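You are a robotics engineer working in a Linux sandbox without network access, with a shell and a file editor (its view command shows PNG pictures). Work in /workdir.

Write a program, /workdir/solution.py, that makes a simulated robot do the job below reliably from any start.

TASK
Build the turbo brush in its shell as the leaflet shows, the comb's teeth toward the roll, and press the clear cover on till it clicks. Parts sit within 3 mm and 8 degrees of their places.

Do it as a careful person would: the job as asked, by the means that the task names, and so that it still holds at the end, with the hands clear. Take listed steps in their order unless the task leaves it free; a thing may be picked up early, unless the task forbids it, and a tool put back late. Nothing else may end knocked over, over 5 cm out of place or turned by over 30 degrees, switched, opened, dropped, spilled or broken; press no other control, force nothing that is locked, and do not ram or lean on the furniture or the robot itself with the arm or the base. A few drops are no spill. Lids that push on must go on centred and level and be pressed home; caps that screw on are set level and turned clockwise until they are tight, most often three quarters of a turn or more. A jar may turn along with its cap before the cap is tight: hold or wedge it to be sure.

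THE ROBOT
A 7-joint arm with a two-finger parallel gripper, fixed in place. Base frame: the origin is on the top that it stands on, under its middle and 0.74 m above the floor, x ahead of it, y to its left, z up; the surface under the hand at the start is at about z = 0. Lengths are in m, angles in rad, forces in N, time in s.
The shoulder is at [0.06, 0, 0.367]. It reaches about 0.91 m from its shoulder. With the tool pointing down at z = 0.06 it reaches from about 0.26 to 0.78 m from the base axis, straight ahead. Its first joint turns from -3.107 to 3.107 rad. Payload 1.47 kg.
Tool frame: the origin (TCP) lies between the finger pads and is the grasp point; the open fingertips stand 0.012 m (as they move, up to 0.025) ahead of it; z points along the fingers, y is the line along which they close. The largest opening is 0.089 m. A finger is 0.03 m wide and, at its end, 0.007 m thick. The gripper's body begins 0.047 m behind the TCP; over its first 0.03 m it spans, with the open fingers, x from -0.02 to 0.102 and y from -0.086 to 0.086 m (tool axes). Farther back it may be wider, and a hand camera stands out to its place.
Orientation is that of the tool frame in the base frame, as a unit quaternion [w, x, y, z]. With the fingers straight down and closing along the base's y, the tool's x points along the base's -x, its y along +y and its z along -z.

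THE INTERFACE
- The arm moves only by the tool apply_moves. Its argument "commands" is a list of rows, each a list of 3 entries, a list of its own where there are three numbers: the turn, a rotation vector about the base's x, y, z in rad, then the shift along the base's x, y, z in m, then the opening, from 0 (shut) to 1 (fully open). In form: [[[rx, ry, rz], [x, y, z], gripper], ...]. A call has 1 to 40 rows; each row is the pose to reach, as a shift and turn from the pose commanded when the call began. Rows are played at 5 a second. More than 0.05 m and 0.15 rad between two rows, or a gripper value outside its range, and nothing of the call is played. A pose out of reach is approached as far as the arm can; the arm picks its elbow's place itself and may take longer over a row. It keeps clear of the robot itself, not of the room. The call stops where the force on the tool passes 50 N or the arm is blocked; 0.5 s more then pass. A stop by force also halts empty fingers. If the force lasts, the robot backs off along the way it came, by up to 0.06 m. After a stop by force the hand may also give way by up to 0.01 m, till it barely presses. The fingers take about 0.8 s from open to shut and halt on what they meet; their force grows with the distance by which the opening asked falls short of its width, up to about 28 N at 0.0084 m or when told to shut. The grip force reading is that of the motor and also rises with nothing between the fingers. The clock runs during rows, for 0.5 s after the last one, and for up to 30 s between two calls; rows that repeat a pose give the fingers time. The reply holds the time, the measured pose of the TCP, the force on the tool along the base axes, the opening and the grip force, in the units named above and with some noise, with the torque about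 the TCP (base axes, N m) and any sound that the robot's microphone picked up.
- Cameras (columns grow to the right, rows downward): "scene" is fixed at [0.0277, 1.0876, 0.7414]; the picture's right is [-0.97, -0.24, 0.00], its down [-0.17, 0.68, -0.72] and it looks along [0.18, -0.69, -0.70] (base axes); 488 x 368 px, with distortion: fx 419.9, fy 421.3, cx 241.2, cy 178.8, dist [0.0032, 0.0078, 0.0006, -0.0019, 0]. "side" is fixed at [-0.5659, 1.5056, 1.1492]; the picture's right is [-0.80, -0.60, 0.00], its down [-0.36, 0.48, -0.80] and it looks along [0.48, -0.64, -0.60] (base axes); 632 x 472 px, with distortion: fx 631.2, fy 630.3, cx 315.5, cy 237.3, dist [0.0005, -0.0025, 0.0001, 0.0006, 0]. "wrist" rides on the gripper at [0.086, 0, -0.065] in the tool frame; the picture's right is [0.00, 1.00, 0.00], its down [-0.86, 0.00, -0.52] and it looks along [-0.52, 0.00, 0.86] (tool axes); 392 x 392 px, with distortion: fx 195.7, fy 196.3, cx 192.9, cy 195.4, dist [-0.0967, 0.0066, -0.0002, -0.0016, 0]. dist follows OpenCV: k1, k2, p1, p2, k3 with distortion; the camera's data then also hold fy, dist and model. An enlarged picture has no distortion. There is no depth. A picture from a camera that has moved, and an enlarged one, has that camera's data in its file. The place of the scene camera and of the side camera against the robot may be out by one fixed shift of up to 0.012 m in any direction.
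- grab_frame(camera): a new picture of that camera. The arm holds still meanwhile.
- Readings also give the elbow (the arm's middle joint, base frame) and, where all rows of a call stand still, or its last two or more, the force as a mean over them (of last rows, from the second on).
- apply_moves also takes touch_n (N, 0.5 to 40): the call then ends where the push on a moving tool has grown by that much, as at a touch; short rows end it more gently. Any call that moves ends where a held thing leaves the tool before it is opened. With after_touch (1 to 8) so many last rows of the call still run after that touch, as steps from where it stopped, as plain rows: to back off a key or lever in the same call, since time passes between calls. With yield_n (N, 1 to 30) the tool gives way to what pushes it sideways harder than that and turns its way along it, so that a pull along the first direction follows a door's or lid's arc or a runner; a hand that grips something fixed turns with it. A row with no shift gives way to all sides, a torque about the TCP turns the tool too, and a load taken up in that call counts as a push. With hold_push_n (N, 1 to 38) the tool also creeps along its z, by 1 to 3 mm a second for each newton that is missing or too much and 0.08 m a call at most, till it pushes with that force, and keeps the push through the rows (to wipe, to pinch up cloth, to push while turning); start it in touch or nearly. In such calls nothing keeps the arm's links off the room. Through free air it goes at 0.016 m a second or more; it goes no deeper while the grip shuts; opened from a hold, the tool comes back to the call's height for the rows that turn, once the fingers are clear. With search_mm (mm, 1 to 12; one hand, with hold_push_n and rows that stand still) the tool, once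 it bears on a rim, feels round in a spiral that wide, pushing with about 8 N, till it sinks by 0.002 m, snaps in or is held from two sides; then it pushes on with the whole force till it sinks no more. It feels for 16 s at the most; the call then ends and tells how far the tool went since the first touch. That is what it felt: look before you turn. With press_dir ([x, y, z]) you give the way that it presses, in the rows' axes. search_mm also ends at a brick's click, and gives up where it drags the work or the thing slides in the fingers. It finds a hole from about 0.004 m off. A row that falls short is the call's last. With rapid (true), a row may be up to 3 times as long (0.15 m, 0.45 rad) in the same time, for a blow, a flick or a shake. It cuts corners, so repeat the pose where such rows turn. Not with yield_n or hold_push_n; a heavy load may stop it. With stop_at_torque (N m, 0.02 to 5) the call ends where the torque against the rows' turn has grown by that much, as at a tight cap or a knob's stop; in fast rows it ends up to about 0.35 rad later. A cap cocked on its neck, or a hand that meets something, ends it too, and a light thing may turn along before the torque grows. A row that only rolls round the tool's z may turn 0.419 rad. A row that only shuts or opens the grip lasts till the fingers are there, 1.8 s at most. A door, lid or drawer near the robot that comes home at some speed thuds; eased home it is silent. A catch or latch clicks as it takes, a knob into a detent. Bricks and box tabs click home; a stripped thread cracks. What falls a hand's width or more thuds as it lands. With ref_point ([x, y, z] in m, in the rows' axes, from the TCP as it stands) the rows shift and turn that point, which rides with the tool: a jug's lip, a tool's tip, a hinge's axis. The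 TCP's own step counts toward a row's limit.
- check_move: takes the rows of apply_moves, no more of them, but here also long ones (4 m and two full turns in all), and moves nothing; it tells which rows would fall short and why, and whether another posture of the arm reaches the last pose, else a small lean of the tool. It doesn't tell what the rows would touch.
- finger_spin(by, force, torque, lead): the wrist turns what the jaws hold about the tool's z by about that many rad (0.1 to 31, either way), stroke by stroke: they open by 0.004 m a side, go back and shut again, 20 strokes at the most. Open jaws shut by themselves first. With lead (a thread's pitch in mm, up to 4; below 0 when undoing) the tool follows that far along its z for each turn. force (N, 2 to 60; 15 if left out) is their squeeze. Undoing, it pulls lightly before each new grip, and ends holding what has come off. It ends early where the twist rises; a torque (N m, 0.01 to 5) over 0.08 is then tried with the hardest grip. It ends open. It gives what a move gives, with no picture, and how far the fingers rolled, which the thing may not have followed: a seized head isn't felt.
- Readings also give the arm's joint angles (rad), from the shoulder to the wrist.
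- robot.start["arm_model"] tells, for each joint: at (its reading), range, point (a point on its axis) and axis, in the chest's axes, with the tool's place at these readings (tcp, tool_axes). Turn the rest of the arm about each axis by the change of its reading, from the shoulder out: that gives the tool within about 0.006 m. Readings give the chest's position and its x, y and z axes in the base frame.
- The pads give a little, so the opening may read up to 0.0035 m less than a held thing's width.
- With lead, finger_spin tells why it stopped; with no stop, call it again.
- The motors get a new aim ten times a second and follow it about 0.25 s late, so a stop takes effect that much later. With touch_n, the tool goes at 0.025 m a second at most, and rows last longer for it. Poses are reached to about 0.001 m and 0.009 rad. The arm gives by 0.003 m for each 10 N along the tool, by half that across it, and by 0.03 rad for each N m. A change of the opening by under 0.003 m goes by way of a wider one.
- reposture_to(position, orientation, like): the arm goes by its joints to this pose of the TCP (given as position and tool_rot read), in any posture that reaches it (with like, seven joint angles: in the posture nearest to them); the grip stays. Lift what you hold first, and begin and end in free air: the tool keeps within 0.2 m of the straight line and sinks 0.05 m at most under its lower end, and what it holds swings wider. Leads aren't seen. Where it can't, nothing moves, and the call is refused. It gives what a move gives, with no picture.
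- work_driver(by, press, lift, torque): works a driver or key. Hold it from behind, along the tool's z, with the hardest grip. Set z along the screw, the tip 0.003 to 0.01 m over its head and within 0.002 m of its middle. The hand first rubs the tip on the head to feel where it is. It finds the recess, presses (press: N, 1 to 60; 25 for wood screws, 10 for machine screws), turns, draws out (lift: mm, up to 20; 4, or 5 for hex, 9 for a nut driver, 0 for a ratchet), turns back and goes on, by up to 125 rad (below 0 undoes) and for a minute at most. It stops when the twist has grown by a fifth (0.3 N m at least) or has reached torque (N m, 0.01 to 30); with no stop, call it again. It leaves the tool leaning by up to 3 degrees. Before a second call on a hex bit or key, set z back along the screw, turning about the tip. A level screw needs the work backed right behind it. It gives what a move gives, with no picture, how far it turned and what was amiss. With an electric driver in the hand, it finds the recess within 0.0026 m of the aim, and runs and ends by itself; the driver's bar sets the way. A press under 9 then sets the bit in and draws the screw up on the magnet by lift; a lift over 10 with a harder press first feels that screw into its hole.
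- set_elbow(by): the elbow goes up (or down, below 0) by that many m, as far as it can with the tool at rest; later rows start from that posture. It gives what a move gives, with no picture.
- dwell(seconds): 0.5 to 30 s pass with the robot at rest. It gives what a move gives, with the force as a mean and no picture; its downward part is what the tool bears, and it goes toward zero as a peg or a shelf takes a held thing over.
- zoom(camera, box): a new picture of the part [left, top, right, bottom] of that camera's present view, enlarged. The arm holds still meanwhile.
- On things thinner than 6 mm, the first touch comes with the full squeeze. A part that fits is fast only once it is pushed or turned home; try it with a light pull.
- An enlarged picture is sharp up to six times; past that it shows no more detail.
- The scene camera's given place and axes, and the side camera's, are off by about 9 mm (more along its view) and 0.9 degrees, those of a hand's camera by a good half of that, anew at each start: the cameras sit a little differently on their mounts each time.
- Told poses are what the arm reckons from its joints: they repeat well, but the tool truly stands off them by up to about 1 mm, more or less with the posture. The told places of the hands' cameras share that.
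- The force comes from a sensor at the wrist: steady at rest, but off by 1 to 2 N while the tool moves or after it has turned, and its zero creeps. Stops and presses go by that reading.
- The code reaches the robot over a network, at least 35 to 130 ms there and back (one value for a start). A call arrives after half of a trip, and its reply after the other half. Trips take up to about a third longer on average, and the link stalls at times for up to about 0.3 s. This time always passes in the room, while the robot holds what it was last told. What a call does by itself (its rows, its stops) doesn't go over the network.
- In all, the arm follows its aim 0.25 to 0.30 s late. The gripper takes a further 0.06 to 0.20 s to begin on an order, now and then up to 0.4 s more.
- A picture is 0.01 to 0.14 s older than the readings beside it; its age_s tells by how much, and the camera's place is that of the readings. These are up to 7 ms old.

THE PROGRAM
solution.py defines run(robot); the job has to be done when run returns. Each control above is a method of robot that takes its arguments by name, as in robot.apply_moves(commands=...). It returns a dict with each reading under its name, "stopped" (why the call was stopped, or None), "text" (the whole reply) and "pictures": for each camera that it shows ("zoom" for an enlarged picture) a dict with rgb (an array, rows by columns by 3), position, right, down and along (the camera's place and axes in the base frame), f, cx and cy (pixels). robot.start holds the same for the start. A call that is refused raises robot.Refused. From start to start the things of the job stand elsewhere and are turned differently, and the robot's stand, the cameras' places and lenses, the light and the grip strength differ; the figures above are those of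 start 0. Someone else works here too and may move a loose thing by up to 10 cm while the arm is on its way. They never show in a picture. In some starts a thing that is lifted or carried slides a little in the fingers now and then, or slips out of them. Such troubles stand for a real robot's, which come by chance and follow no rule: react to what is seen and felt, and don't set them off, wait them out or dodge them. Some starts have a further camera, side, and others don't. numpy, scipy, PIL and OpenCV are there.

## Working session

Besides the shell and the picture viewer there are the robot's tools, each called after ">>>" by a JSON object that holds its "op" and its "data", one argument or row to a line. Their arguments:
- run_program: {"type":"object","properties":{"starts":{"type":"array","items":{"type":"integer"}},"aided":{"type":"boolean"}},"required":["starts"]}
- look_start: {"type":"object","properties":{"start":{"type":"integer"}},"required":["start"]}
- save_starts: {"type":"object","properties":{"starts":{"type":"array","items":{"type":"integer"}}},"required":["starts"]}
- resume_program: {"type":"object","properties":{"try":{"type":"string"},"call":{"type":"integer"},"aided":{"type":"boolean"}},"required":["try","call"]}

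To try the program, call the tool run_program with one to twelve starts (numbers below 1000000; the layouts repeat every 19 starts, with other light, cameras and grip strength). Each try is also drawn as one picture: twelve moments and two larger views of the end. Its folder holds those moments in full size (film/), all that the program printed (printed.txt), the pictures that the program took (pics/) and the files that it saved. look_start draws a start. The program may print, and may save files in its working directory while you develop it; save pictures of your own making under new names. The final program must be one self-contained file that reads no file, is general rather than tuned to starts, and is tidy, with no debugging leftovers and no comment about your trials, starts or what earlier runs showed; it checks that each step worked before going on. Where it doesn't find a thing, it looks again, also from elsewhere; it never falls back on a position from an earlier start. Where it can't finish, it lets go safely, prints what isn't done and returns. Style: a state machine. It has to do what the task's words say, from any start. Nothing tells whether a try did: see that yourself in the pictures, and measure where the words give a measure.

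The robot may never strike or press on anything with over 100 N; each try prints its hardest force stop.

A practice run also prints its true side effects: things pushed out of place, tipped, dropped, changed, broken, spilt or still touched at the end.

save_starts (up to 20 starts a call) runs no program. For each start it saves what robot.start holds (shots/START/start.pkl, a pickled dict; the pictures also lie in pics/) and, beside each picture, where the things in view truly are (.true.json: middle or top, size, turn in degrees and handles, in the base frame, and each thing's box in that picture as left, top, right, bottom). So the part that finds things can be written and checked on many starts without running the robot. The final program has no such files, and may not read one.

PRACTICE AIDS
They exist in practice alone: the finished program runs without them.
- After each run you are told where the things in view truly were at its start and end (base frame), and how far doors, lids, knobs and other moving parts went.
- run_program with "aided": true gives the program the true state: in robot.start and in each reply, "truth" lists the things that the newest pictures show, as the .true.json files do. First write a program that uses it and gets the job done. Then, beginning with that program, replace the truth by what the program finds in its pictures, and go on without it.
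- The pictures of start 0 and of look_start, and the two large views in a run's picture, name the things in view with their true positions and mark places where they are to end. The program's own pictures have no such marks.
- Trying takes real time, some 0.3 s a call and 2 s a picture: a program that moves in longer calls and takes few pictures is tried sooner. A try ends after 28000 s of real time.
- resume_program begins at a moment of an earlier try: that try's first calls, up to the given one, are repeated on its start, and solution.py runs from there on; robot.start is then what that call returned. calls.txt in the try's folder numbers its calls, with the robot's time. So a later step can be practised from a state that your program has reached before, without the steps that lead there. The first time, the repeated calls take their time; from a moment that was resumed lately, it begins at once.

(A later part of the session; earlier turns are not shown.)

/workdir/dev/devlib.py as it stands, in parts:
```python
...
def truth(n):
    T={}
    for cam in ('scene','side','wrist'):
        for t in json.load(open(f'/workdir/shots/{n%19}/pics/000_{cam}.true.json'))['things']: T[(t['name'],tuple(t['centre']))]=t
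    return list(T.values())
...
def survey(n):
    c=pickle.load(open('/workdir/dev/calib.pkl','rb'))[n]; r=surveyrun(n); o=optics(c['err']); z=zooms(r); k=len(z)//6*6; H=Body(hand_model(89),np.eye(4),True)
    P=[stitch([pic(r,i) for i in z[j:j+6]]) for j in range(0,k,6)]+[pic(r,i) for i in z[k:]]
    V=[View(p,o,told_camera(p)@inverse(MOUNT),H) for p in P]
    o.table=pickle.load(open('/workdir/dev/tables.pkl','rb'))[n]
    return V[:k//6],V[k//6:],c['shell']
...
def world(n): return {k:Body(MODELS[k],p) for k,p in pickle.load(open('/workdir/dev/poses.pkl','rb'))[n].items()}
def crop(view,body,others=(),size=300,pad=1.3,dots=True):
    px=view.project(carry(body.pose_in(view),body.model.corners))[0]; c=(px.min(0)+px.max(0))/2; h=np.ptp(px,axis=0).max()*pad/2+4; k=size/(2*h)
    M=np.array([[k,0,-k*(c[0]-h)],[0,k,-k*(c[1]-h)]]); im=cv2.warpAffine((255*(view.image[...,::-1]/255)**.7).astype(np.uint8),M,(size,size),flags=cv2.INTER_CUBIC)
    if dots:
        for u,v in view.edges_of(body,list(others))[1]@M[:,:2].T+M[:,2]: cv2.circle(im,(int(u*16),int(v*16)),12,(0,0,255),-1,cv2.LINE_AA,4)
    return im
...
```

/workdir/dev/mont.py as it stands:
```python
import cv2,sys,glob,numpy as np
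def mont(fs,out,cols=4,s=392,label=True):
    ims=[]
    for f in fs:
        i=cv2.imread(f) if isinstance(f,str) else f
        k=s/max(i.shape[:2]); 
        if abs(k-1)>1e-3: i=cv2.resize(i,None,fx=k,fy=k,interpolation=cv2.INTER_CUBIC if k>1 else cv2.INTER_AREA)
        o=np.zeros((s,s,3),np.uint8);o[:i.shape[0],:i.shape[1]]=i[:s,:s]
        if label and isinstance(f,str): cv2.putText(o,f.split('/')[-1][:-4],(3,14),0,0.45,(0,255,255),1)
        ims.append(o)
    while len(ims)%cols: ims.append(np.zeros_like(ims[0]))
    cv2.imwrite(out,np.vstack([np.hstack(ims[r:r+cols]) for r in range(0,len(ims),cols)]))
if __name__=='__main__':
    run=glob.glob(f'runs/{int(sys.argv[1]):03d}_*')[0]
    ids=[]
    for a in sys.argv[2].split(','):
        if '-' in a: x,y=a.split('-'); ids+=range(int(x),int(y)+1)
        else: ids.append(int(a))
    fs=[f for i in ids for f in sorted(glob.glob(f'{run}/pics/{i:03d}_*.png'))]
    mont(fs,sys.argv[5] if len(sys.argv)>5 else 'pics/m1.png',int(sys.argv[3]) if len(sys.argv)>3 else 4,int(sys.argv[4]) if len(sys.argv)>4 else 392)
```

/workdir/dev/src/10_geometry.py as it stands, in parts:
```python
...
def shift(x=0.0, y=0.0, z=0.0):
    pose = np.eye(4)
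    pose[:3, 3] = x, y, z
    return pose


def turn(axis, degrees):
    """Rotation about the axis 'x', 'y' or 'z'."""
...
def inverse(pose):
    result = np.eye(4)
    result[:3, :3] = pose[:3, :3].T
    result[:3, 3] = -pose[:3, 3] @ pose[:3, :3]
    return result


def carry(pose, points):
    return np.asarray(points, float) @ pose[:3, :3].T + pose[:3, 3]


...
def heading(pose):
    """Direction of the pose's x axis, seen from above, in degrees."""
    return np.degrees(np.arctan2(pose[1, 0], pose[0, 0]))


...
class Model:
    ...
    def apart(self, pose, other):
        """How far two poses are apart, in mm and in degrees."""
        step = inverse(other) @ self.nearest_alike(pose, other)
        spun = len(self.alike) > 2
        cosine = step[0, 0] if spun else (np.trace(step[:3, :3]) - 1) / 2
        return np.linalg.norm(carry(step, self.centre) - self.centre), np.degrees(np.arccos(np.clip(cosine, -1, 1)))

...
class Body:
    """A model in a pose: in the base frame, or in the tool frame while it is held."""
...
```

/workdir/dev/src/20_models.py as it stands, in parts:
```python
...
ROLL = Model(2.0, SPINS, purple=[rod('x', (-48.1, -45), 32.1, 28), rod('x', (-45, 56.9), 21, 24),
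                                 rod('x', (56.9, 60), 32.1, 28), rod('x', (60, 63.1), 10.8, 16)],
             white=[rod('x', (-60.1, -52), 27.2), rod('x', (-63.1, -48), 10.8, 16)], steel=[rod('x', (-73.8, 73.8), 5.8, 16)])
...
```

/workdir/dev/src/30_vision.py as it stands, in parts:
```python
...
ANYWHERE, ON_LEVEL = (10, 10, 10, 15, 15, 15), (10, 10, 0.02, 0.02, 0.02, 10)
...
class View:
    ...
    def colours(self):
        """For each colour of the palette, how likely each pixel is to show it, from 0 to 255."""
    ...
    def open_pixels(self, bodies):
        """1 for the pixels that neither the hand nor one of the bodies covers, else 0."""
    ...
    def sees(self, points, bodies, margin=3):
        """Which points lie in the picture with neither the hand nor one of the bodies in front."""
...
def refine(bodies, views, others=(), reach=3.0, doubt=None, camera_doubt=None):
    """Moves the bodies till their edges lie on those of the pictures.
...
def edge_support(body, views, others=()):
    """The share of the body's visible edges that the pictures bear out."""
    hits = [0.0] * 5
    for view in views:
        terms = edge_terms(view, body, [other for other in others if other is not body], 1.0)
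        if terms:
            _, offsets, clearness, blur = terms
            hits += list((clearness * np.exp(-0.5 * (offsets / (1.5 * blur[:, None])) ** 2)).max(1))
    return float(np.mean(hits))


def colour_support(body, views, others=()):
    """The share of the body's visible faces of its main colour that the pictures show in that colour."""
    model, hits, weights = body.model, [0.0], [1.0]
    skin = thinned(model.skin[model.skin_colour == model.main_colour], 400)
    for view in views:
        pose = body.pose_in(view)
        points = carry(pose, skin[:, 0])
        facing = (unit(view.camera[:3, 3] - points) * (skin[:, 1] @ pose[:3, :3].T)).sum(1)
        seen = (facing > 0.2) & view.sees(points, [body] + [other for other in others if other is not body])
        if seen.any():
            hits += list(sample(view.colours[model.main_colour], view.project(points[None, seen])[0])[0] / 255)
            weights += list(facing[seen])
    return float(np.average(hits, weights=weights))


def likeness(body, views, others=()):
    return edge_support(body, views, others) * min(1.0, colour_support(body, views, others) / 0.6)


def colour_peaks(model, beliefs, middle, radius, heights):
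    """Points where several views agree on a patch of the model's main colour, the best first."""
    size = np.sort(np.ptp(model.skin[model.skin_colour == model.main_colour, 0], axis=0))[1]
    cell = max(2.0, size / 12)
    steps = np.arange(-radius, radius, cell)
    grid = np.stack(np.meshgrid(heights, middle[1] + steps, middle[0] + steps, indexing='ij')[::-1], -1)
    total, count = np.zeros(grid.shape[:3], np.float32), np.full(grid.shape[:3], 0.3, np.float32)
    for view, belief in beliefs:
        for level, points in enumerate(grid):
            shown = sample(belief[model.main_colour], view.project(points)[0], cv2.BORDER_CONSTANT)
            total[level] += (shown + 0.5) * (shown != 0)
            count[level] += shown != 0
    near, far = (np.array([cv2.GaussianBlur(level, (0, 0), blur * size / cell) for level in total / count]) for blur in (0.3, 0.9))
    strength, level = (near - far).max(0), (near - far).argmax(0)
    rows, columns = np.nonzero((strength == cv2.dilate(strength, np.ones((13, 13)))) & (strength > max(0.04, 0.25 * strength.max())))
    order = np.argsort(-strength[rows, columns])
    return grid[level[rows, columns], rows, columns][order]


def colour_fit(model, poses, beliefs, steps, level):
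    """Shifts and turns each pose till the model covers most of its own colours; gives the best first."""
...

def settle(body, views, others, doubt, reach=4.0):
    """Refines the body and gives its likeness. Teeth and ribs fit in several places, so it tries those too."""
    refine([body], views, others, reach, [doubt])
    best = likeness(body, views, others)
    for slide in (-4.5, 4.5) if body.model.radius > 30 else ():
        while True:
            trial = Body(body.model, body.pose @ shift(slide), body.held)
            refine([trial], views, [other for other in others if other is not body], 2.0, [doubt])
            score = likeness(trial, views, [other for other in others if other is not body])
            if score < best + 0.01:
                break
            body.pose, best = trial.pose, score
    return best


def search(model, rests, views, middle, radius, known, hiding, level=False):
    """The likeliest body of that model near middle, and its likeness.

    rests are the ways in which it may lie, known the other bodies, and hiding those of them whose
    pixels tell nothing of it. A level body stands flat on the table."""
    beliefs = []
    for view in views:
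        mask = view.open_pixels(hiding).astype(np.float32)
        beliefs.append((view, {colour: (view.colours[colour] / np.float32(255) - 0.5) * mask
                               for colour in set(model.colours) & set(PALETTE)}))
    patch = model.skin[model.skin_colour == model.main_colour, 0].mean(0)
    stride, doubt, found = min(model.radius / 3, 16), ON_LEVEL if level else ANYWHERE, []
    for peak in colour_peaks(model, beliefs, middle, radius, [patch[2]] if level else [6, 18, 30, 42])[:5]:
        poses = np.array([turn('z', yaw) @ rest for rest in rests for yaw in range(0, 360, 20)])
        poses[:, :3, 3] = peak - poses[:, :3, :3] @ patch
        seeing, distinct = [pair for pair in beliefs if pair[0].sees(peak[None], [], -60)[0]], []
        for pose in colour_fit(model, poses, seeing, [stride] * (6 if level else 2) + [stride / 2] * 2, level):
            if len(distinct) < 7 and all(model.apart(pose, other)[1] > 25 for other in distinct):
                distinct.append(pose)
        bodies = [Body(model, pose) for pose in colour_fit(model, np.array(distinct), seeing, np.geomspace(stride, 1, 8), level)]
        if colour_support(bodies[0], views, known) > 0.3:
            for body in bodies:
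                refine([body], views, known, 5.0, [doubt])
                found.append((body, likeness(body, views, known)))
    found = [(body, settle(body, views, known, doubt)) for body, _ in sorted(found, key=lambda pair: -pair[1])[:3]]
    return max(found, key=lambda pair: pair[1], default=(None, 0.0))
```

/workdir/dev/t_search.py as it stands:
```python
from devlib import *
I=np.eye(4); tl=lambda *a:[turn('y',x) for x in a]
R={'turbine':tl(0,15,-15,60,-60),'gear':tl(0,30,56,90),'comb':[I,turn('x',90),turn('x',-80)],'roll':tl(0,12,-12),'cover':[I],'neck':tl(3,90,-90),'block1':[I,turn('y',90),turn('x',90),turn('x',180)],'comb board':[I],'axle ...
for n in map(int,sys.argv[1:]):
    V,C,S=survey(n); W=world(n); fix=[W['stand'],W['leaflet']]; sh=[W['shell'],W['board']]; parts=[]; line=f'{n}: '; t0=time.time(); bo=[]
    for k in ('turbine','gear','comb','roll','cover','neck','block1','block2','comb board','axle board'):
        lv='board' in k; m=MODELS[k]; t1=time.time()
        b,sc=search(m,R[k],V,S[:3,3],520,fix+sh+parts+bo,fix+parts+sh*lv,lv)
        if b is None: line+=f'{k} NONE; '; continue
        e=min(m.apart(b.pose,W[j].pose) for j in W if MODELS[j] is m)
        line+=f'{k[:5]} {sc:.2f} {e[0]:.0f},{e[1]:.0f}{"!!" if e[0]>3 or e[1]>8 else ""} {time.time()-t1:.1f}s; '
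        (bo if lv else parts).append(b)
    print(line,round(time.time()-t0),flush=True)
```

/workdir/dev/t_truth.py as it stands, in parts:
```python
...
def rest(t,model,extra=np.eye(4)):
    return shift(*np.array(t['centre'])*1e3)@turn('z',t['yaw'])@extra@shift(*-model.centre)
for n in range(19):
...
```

```bash
cd /workdir/dev; python - <<'E'
s=open('src/30_vision.py').read()
a=s.index("    stride, doubt, found =")
s=s[:a]+'''    stride, doubt, found = min(model.radius / 3, 16), ON_LEVEL if level else ANYWHERE, []

    def weigh(pose):
        body = Body(model, pose)
        refine([body], views, known, max(5.0, model.radius / 10), [doubt])
        return body, likeness(body, views, known)

    for peak in colour_peaks(model, beliefs, middle, radius, [patch[2]] if level else [6, 18, 30, 42])[:5]:
        poses = np.array([turn('z', yaw) @ rest for rest in rests for yaw in range(0, 360, 20)])
        poses[:, :3, 3] = peak - poses[:, :3, :3] @ patch
        seeing, distinct = [pair for pair in beliefs if pair[0].sees(peak[None], [], -60)[0]], []
        for pose in colour_fit(model, poses, seeing, [stride] * (6 if level else 2) + [stride / 2] * 2, level):
            if len(distinct) < 2 * len(rests) and all(model.apart(pose, other)[1] > 25 or abs(pose[2, 0] - other[2, 0]) > 0.1
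                                                      for other in distinct):
                distinct.append(pose)
        poses = colour_fit(model, np.array(distinct), seeing, np.geomspace(stride, 1, 8), level)
        if colour_support(Body(model, poses[0]), views, known) > 0.3:
            found += map(weigh, poses)
    if not found:
        return None, 0.0
    best = max(found, key=lambda pair: pair[1])[0]
    settle(best, views, known, doubt)
    middle = carry(best.pose, model.centre * (1, not level or len(model.solids) > 9, 1))
    twin = Body(model, shift(*middle) @ turn('z', 180) @ shift(*-middle) @ best.pose)
    return max(((body, settle(body, views, known, doubt)) for body in (best, twin)), key=lambda pair: pair[1])
'''
s=s.replace("model.centre * (1, not level or len(model.solids) > 9, 1)","model.centre")
open('src/30_vision.py','w').write(s)
E
cat > v2.py <<'E'
from devlib import *
print([t['centre'] for t in truth(8) if 'block' in t['name']], list(world(8)))
V,C,S=survey(8)
cv2.imwrite('/workdir/pics/v1.png',cv2.resize(np.vstack([np.hstack([v.image[...,::-1] for v in V[k:k+2]]) for k in (0,2)]).astype(np.uint8),None,fx=.75,fy=.75,interpolation=cv2.INTER_AREA))
E
python v2.py;  export OMP_NUM_THREADS=1 OPENBLAS_NUM_THREADS=1; (python t_search.py 0 1 2 3 4 5 6 7 8 9 & python t_search.py 10 11 12 13 14 15 16 17 18; wait) | sed -E 's/ [0-9.]+s;/;/g'
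```

```text
[[0.305, -0.11, 0.013], [0.408, -0.406, 0.013]] ['shell', 'board', 'stand', 'comb', 'block1', 'block2', 'roll', 'turbine', 'gear', 'neck', 'cover', 'comb board', 'axle board', 'leaflet']
10: turbi 0.71 0,0; gear 0.72 0,0; comb 0.79 0,0; roll 0.50 3,6!!; cover 0.56 0,0; neck 0.77 0,0; block 0.82 0,0; block 0.79 0,1; comb  0.74 0,0; axle  0.60 0,0;  26
0: turbi 0.69 0,0; gear 0.74 0,0; comb 0.80 0,0; roll 0.73 0,0; cover 0.56 2,2; neck 0.76 0,0; block 0.85 0,0; block 0.84 0,0; comb  0.73 0,0; axle  0.62 0,0;  27
1: turbi 0.68 0,0; gear 0.69 0,0; comb 0.78 0,0; roll 0.49 1,11!!; cover 0.53 0,0; neck 0.69 0,0; block 0.80 1,4; block 0.77 0,1; comb  0.67 0,0; axle  0.61 0,0;  21
11: turbi 0.62 0,0; gear 0.66 0,0; comb 0.81 4,180!!; roll 0.69 0,0; cover 0.52 0,0; neck 0.68 0,0; block 0.78 0,0; block 0.70 0,0; comb  0.72 0,0; axle  0.58 0,0;  23
12: turbi 0.69 0,0; gear 0.74 0,0; comb 0.66 0,0; roll 0.70 0,0; cover 0.49 0,0; neck 0.72 1,0; block 0.76 0,1; block 0.74 1,1; comb  0.66 0,0; axle  0.59 0,0;  15
2: turbi 0.63 1,0; gear 0.68 0,0; comb 0.77 0,0; roll 0.66 0,0; cover 0.49 1,1; neck 0.70 0,0; block 0.80 0,0; block 0.75 0,0; comb  0.66 0,0; axle  0.59 0,0;  19
13: turbi 0.66 0,0; gear 0.71 0,0; comb 0.68 0,0; roll 0.73 0,0; cover 0.55 1,1; neck 0.74 0,0; block 0.79 0,1; block 0.78 0,0; comb  0.70 0,0; axle  0.62 0,0;  22
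3: turbi 0.65 0,0; gear 0.67 0,0; comb 0.79 1,0; roll 0.72 0,0; cover 0.55 1,1; neck 0.78 0,0; block 0.82 0,0; block 0.73 1,1; comb  0.65 0,0; axle  0.58 0,0;  22
14: turbi 0.63 0,0; gear 0.69 0,0; comb 0.77 0,0; roll 0.65 0,0; cover 0.54 0,0; neck 0.73 0,0; block 0.85 0,1; block 0.81 0,1; comb  0.71 0,0; axle  0.60 0,0;  20
4: turbi 0.67 0,0; gear 0.75 0,0; comb 0.71 0,0; roll 0.67 0,0; cover 0.52 1,1; neck 0.71 0,0; block 0.74 0,0; block 0.67 1,1; comb  0.68 0,0; axle  0.57 0,0;  21
15: turbi 0.71 0,0; gear 0.77 0,0; comb 0.75 1,1; roll 0.72 0,0; cover 0.53 0,0; neck 0.50 4,10!!; block 0.81 0,0; block 0.77 0,1; comb  0.71 0,0; axle  0.60 0,0;  16
5: turbi 0.69 0,0; gear 0.71 0,0; comb 0.71 3,0; roll 0.72 0,0; cover 0.52 1,1; neck 0.74 0,0; block 0.79 0,0; block 0.77 0,0; comb  0.66 0,0; axle  0.59 0,0;  21
16: turbi 0.67 0,0; gear 0.74 0,0; comb 0.68 0,0; roll 0.66 0,0; cover 0.51 0,0; neck 0.67 0,0; block 0.78 0,1; block 0.76 0,1; comb  0.67 0,0; axle  0.59 0,0;  20
6: turbi 0.70 0,0; gear 0.78 0,0; comb 0.78 1,1; roll 0.76 0,0; cover 0.58 1,0; neck 0.53 13,168!!; block 0.85 0,1; block 0.83 0,0; comb  0.75 0,0; axle  0.62 0,0;  19
17: turbi 0.69 0,0; gear 0.68 0,1; comb 0.65 3,0!!; roll 0.71 0,0; cover 0.55 0,0; neck 0.59 1,2; block 0.72 1,2; block 0.71 0,1; comb  0.58 0,0; axle  0.57 0,0;  20
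7: turbi 0.67 0,0; gear 0.71 1,0; comb 0.72 0,0; roll 0.73 0,0; cover 0.52 0,0; neck 0.75 0,0; block 0.85 1,1; block 0.82 0,1; comb  0.74 0,0; axle  0.62 0,0;  20
18: turbi 0.67 0,0; gear 0.62 0,0; comb 0.71 0,0; roll 0.72 0,0; cover 0.53 1,0; neck 0.49 7,11!!; block 0.77 0,1; block 0.75 0,1; comb  0.67 0,0; axle  0.59 0,0;  20
8: turbi 0.69 0,0; gear 0.72 0,0; comb 0.69 0,0; roll 0.73 0,0; cover 0.54 1,1; neck 0.73 0,0; block 0.85 0,0; block 0.73 0,1; comb  0.69 0,0; axle  0.62 0,0;  20
9: turbi 0.69 0,0; gear 0.70 0,0; comb 0.76 0,0; roll 0.73 0,0; cover 0.60 0,1; neck 0.47 32,27!!; block 0.80 0,0; block 0.77 0,0; comb  0.78 0,0; axle  0.60 0,0;  20
```

View /workdir/pics/v1.png

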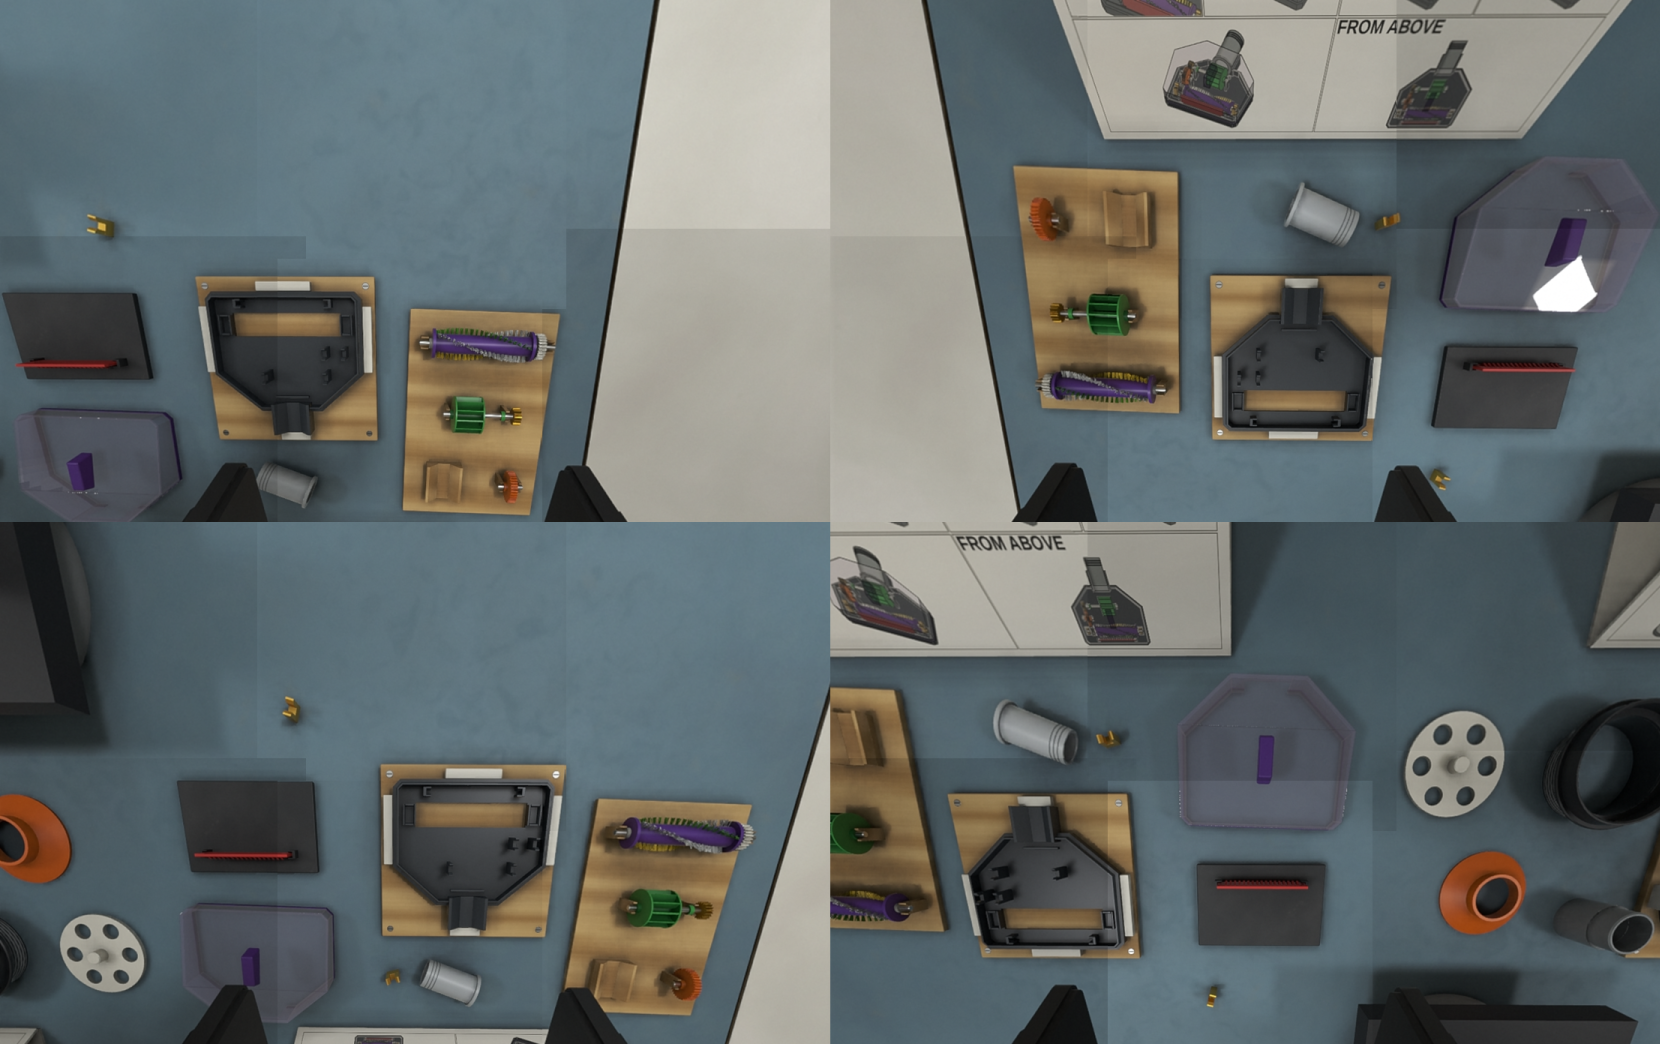

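```bash
cd /workdir/dev; python - <<'E'
s=open('src/30_vision.py').read()
a=s.index("def settle("); b=s.index("def search(")
s=s[:a]+'''def settle(body, views, others, doubt=ANYWHERE, reach=4.0):
    """Refines the body and gives its likeness. Teeth, ribs and bristles fit in several places, so it tries those too."""
    others = [other for other in others if other is not body]
    refine([body], views, others, reach, [doubt])
    best = likeness(body, views, others)
    jolts = [shift(4.5), shift(-4.5)] + [turn(axis, angle) for axis in 'yz' for angle in (7, -7) if doubt[3 + 'xyz'.index(axis)] > 1]
    for jolt in jolts * 2 if body.model.radius > 30 else ():
        trial = Body(body.model, body.pose @ jolt, body.held)
        refine([trial], views, others, 2.5, [doubt])
        score = likeness(trial, views, others)
        if score > best + 0.01:
            body.pose, best = trial.pose, score
    return best


'''+s[b:]
s=s.replace('''        refine([body], views, known, max(5.0, model.radius / 10), [doubt])
''','''        refine([body], views, known, max(5.0, model.radius / 10), [np.minimum(doubt, (10, 10, 10, *0.5 + 15 * np.abs(pose[2, :3])))])
''')
s=s.replace("    hits = [0.0] * 5\n","    hits = [0.0] * (int(body.model.sharp.sum()) // 25 + 5)\n")
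s=s.replace("model, hits, weights = body.model, [0.0], [1.0]","model, hits, weights = body.model, [0.0], [5.0]")
open('src/30_vision.py','w').write(s)
E
sed -i "s/'roll':tl(0,12,-12)/'roll':tl(0)/; s/'turbine':tl(0,15,-15,60,-60)/'turbine':tl(0,-17,60,-60)/" t_search.py
export OMP_NUM_THREADS=1 OPENBLAS_NUM_THREADS=1; (python t_search.py 0 1 2 3 4 5 6 7 8 9 & python t_search.py 10 11 12 13 14 15 16 17 18; wait) | sed -E 's/ [0-9.]+s;/;/g'
```

```text
10: turbi 0.70 0,0; gear 0.71 0,0; comb 0.78 0,0; roll 0.53 12,180!!; cover 0.55 0,0; neck 0.76 0,0; block 0.81 0,0; block 0.78 0,1; comb  0.73 0,0; axle  0.59 0,0;  35
0: turbi 0.68 0,0; gear 0.73 0,0; comb 0.79 0,0; roll 0.72 0,0; cover 0.55 2,2; neck 0.74 0,0; block 0.84 0,0; block 0.83 0,0; comb  0.71 0,0; axle  0.61 0,0;  35
11: turbi 0.61 0,0; gear 0.65 0,0; comb 0.79 0,1; roll 0.67 0,0; cover 0.51 0,0; neck 0.67 0,0; block 0.77 0,0; block 0.69 0,0; comb  0.71 0,0; axle  0.57 0,0;  30
1: turbi 0.66 0,0; gear 0.68 0,0; comb 0.77 0,0; roll 0.56 12,180!!; cover 0.52 0,0; neck 0.67 0,0; block 0.79 1,4; block 0.76 0,1; comb  0.66 0,0; axle  0.61 0,0;  31
12: turbi 0.68 0,0; gear 0.72 0,0; comb 0.65 0,0; roll 0.68 0,0; cover 0.48 0,0; neck 0.69 2,3; block 0.75 0,1; block 0.73 1,1; comb  0.64 0,0; axle  0.57 0,0;  24
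2: turbi 0.63 1,0; gear 0.67 0,0; comb 0.76 0,0; roll 0.65 0,0; cover 0.48 1,2; neck 0.68 0,0; block 0.79 0,0; block 0.74 0,0; comb  0.65 0,0; axle  0.58 0,0;  29
13: turbi 0.65 0,0; gear 0.70 0,0; comb 0.67 0,0; roll 0.71 0,0; cover 0.54 1,1; neck 0.73 0,0; block 0.78 0,1; block 0.77 0,0; comb  0.69 0,0; axle  0.61 0,0;  29
3: turbi 0.64 0,0; gear 0.66 0,0; comb 0.78 1,0; roll 0.70 0,0; cover 0.54 1,1; neck 0.77 0,0; block 0.81 0,0; block 0.72 1,1; comb  0.64 0,0; axle  0.57 0,0;  30
14: turbi 0.62 0,0; gear 0.68 0,0; comb 0.76 0,0; roll 0.64 0,0; cover 0.53 0,0; neck 0.71 0,0; block 0.84 0,1; block 0.80 0,1; comb  0.70 0,0; axle  0.59 0,0;  31
4: turbi 0.66 0,0; gear 0.74 0,0; comb 0.70 0,0; roll 0.66 0,0; cover 0.51 1,1; neck 0.70 0,0; block 0.74 0,0; block 0.66 1,1; comb  0.67 0,0; axle  0.56 0,0;  39
15: turbi 0.69 0,0; gear 0.75 0,0; comb 0.74 1,1; roll 0.70 0,0; cover 0.52 0,0; neck 0.66 0,0; block 0.79 0,0; block 0.76 0,1; comb  0.70 0,0; axle  0.59 0,0;  25
5: turbi 0.68 0,0; gear 0.71 0,0; comb 0.70 3,0; roll 0.71 0,0; cover 0.51 1,1; neck 0.72 0,0; block 0.78 0,0; block 0.77 0,0; comb  0.65 0,0; axle  0.58 0,0;  31
16: turbi 0.67 0,0; gear 0.73 0,0; comb 0.67 0,0; roll 0.39 31,180!!; cover 0.51 0,0; neck 0.66 0,0; block 0.77 0,1; block 0.75 0,1; comb  0.66 0,0; axle  0.59 0,0;  36
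6: turbi 0.69 0,0; gear 0.76 0,0; comb 0.76 1,1; roll 0.75 0,0; cover 0.57 1,0; neck 0.76 0,0; block 0.84 0,1; block 0.82 0,0; comb  0.73 0,0; axle  0.61 0,0;  35
17: turbi 0.68 0,0; gear 0.66 0,1; comb 0.64 3,0!!; roll 0.70 0,0; cover 0.54 0,0; neck 0.60 6,2!!; block 0.71 0,1; block 0.71 1,2; comb  0.57 0,0; axle  0.56 0,0;  31
7: turbi 0.67 0,0; gear 0.70 1,0; comb 0.71 0,0; roll 0.72 0,0; cover 0.51 0,0; neck 0.74 0,0; block 0.83 1,1; block 0.81 0,1; comb  0.72 0,0; axle  0.61 0,0;  43
18: turbi 0.65 0,0; gear 0.61 0,0; comb 0.70 0,0; roll 0.71 0,0; cover 0.52 1,0; neck 0.59 3,1; block 0.76 0,1; block 0.74 0,1; comb  0.66 0,0; axle  0.58 0,0;  39
8: turbi 0.68 0,0; gear 0.71 0,0; comb 0.68 0,0; roll 0.72 0,0; cover 0.53 1,1; neck 0.72 0,0; block 0.83 0,0; block 0.72 0,1; comb  0.67 0,0; axle  0.61 0,0;  37
9: turbi 0.68 0,0; gear 0.69 0,0; comb 0.75 0,0; roll 0.72 0,0; cover 0.59 0,1; neck 0.37 26,84!!; block 0.78 0,0; block 0.76 0,0; comb  0.77 0,0; axle  0.59 0,0;  32
```

```bash
cd /workdir/dev; cat > v2.py <<'E'
from devlib import *
import devlib
ims=[]
for n in (16,10):
    V,C,S=survey(n); W=world(n); m=ROLL; hid=[W[k] for k in ('stand','leaflet','turbine','gear','comb')]
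    bel=[(v,{c:(v.colours[c]/np.float32(255)-.5)*v.open_pixels(hid) for c in ('purple','white')}) for v in V]
    pk=colour_peaks(m,bel,S[:3,3],520,[6,18,30,42]); T=W['roll'].pose; print(carry(inverse(T),pk).round())
    patch=m.skin[m.skin_colour=='purple',0].mean(0)
    p=pk[np.argmin(np.linalg.norm(pk-T[:3,3],axis=1))]
    poses=np.array([turn('z',y) for y in range(0,360,20)]); poses[:,:3,3]=p-poses[:,:3,:3]@patch
    for q in colour_fit(m,poses,bel,[16,16,8,8],False)[:5]: print('  ',carry(inverse(T),q[:3,3]).round(),round((heading(q)-heading(T)+180)%360-180))
    q=colour_fit(m,np.array([T,T@turn('z',180)]),bel,np.geomspace(16,1,8),False)
    for x in q: print(' from truth',carry(inverse(T),x[:3,3]).round(1),round((heading(x)-heading(T)+180)%360-180))
    for v in V: ims.append(crop(v,W['roll'],dots=False))
mont(ims,'/workdir/pics/v1.png',4,300)
E
python v2.py
```

```text
[[472. 253.  11.]
 [ 39.  -4.  -4.]
 [-46.   0.  -4.]]
   [27. -0. -6.] 3
   [37. -1. 10.] 178
   [32.  1. -2.] 167
   [40. -5.  1.] -177
   [26. -2.  4.] -12
 from truth [-1.4 -0.6 -0.4] -1
 from truth [ 5.9 -3.7 -5.6] -179
[[489. 175.  -1.]
 [ 40.  -2.  -4.]
 [-42.   0.  -4.]]
   [25. -0. -2.] -3
   [40. -4. 12.] 180
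   [36. -1.  1.] 171
   [28. -7. 12.] -11
   [ 42.   5. -13.] 177
 from truth [-0.5 -0.1  0.5] -1
 from truth [ 6.8 -2.3 -5. ] -179
```

View /workdir/pics/v1.png

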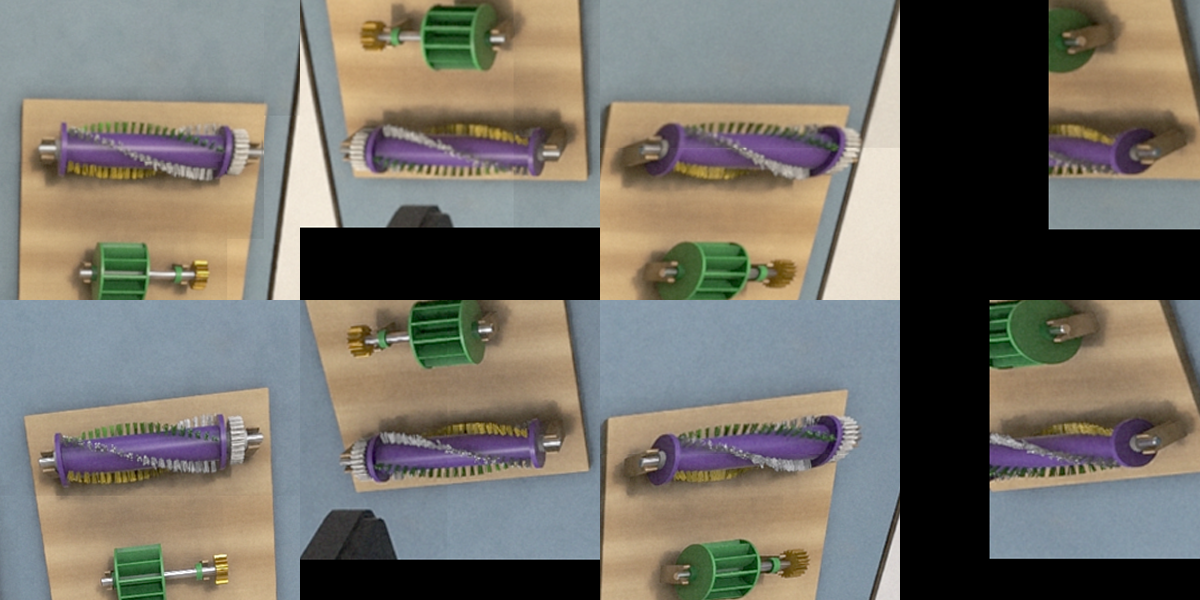

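```bash
cd /workdir/dev; python - <<'E'
s=open('src/30_vision.py').read()
s=s.replace("size = np.sort(np.ptp(model.skin[model.skin_colour == model.main_colour, 0], axis=0))[1]","size = 0.8 * np.ptp(model.skin[model.skin_colour == model.main_colour, 0], axis=0).max()")
s=s.replace("[stride] * (6 if level else 2) + [stride / 2] * 2","[stride] * (6 if level else 3) + [stride / 2] * 2")
s=s.replace("for jolt in jolts * 2 if body.model.radius > 30 else ():","for jolt in jolts + jolts[:2] if body.model.radius > 30 else ():")
open('src/30_vision.py','w').write(s)
E
export OMP_NUM_THREADS=1 OPENBLAS_NUM_THREADS=1; (python t_search.py 0 1 2 3 4 5 6 7 8 9 & python t_search.py 10 11 12 13 14 15 16 17 18; wait) | sed -E 's/ [0-9.]+s;/;/g' | grep -E '!!|NONE'
```

```text
14: turbi 0.62 0,0; gear 0.68 0,0; comb 0.76 0,0; roll 0.49 4,3!!; cover 0.53 0,0; neck 0.71 0,0; block 0.84 0,1; block 0.80 0,1; comb  0.70 0,0; axle  0.59 0,0;  38
17: turbi 0.68 0,0; gear 0.66 0,1; comb 0.64 3,0!!; roll 0.70 0,0; cover 0.54 0,0; neck 0.58 2,2; block 0.71 0,1; block 0.71 1,2; comb  0.57 0,0; axle  0.56 0,0;  28
18: turbi 0.65 0,0; gear 0.61 0,0; comb 0.70 0,0; roll 0.71 0,0; cover 0.52 1,0; neck 0.59 4,1!!; block 0.76 0,1; block 0.74 0,1; comb  0.65 0,0; axle  0.58 0,0;  28
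9: turbi 0.68 0,0; gear 0.69 0,0; comb 0.75 0,0; roll 0.72 0,0; cover 0.59 0,1; neck 0.38 9,77!!; block 0.78 0,0; block 0.76 0,0; comb  0.77 0,0; axle  0.59 0,0;  25
```

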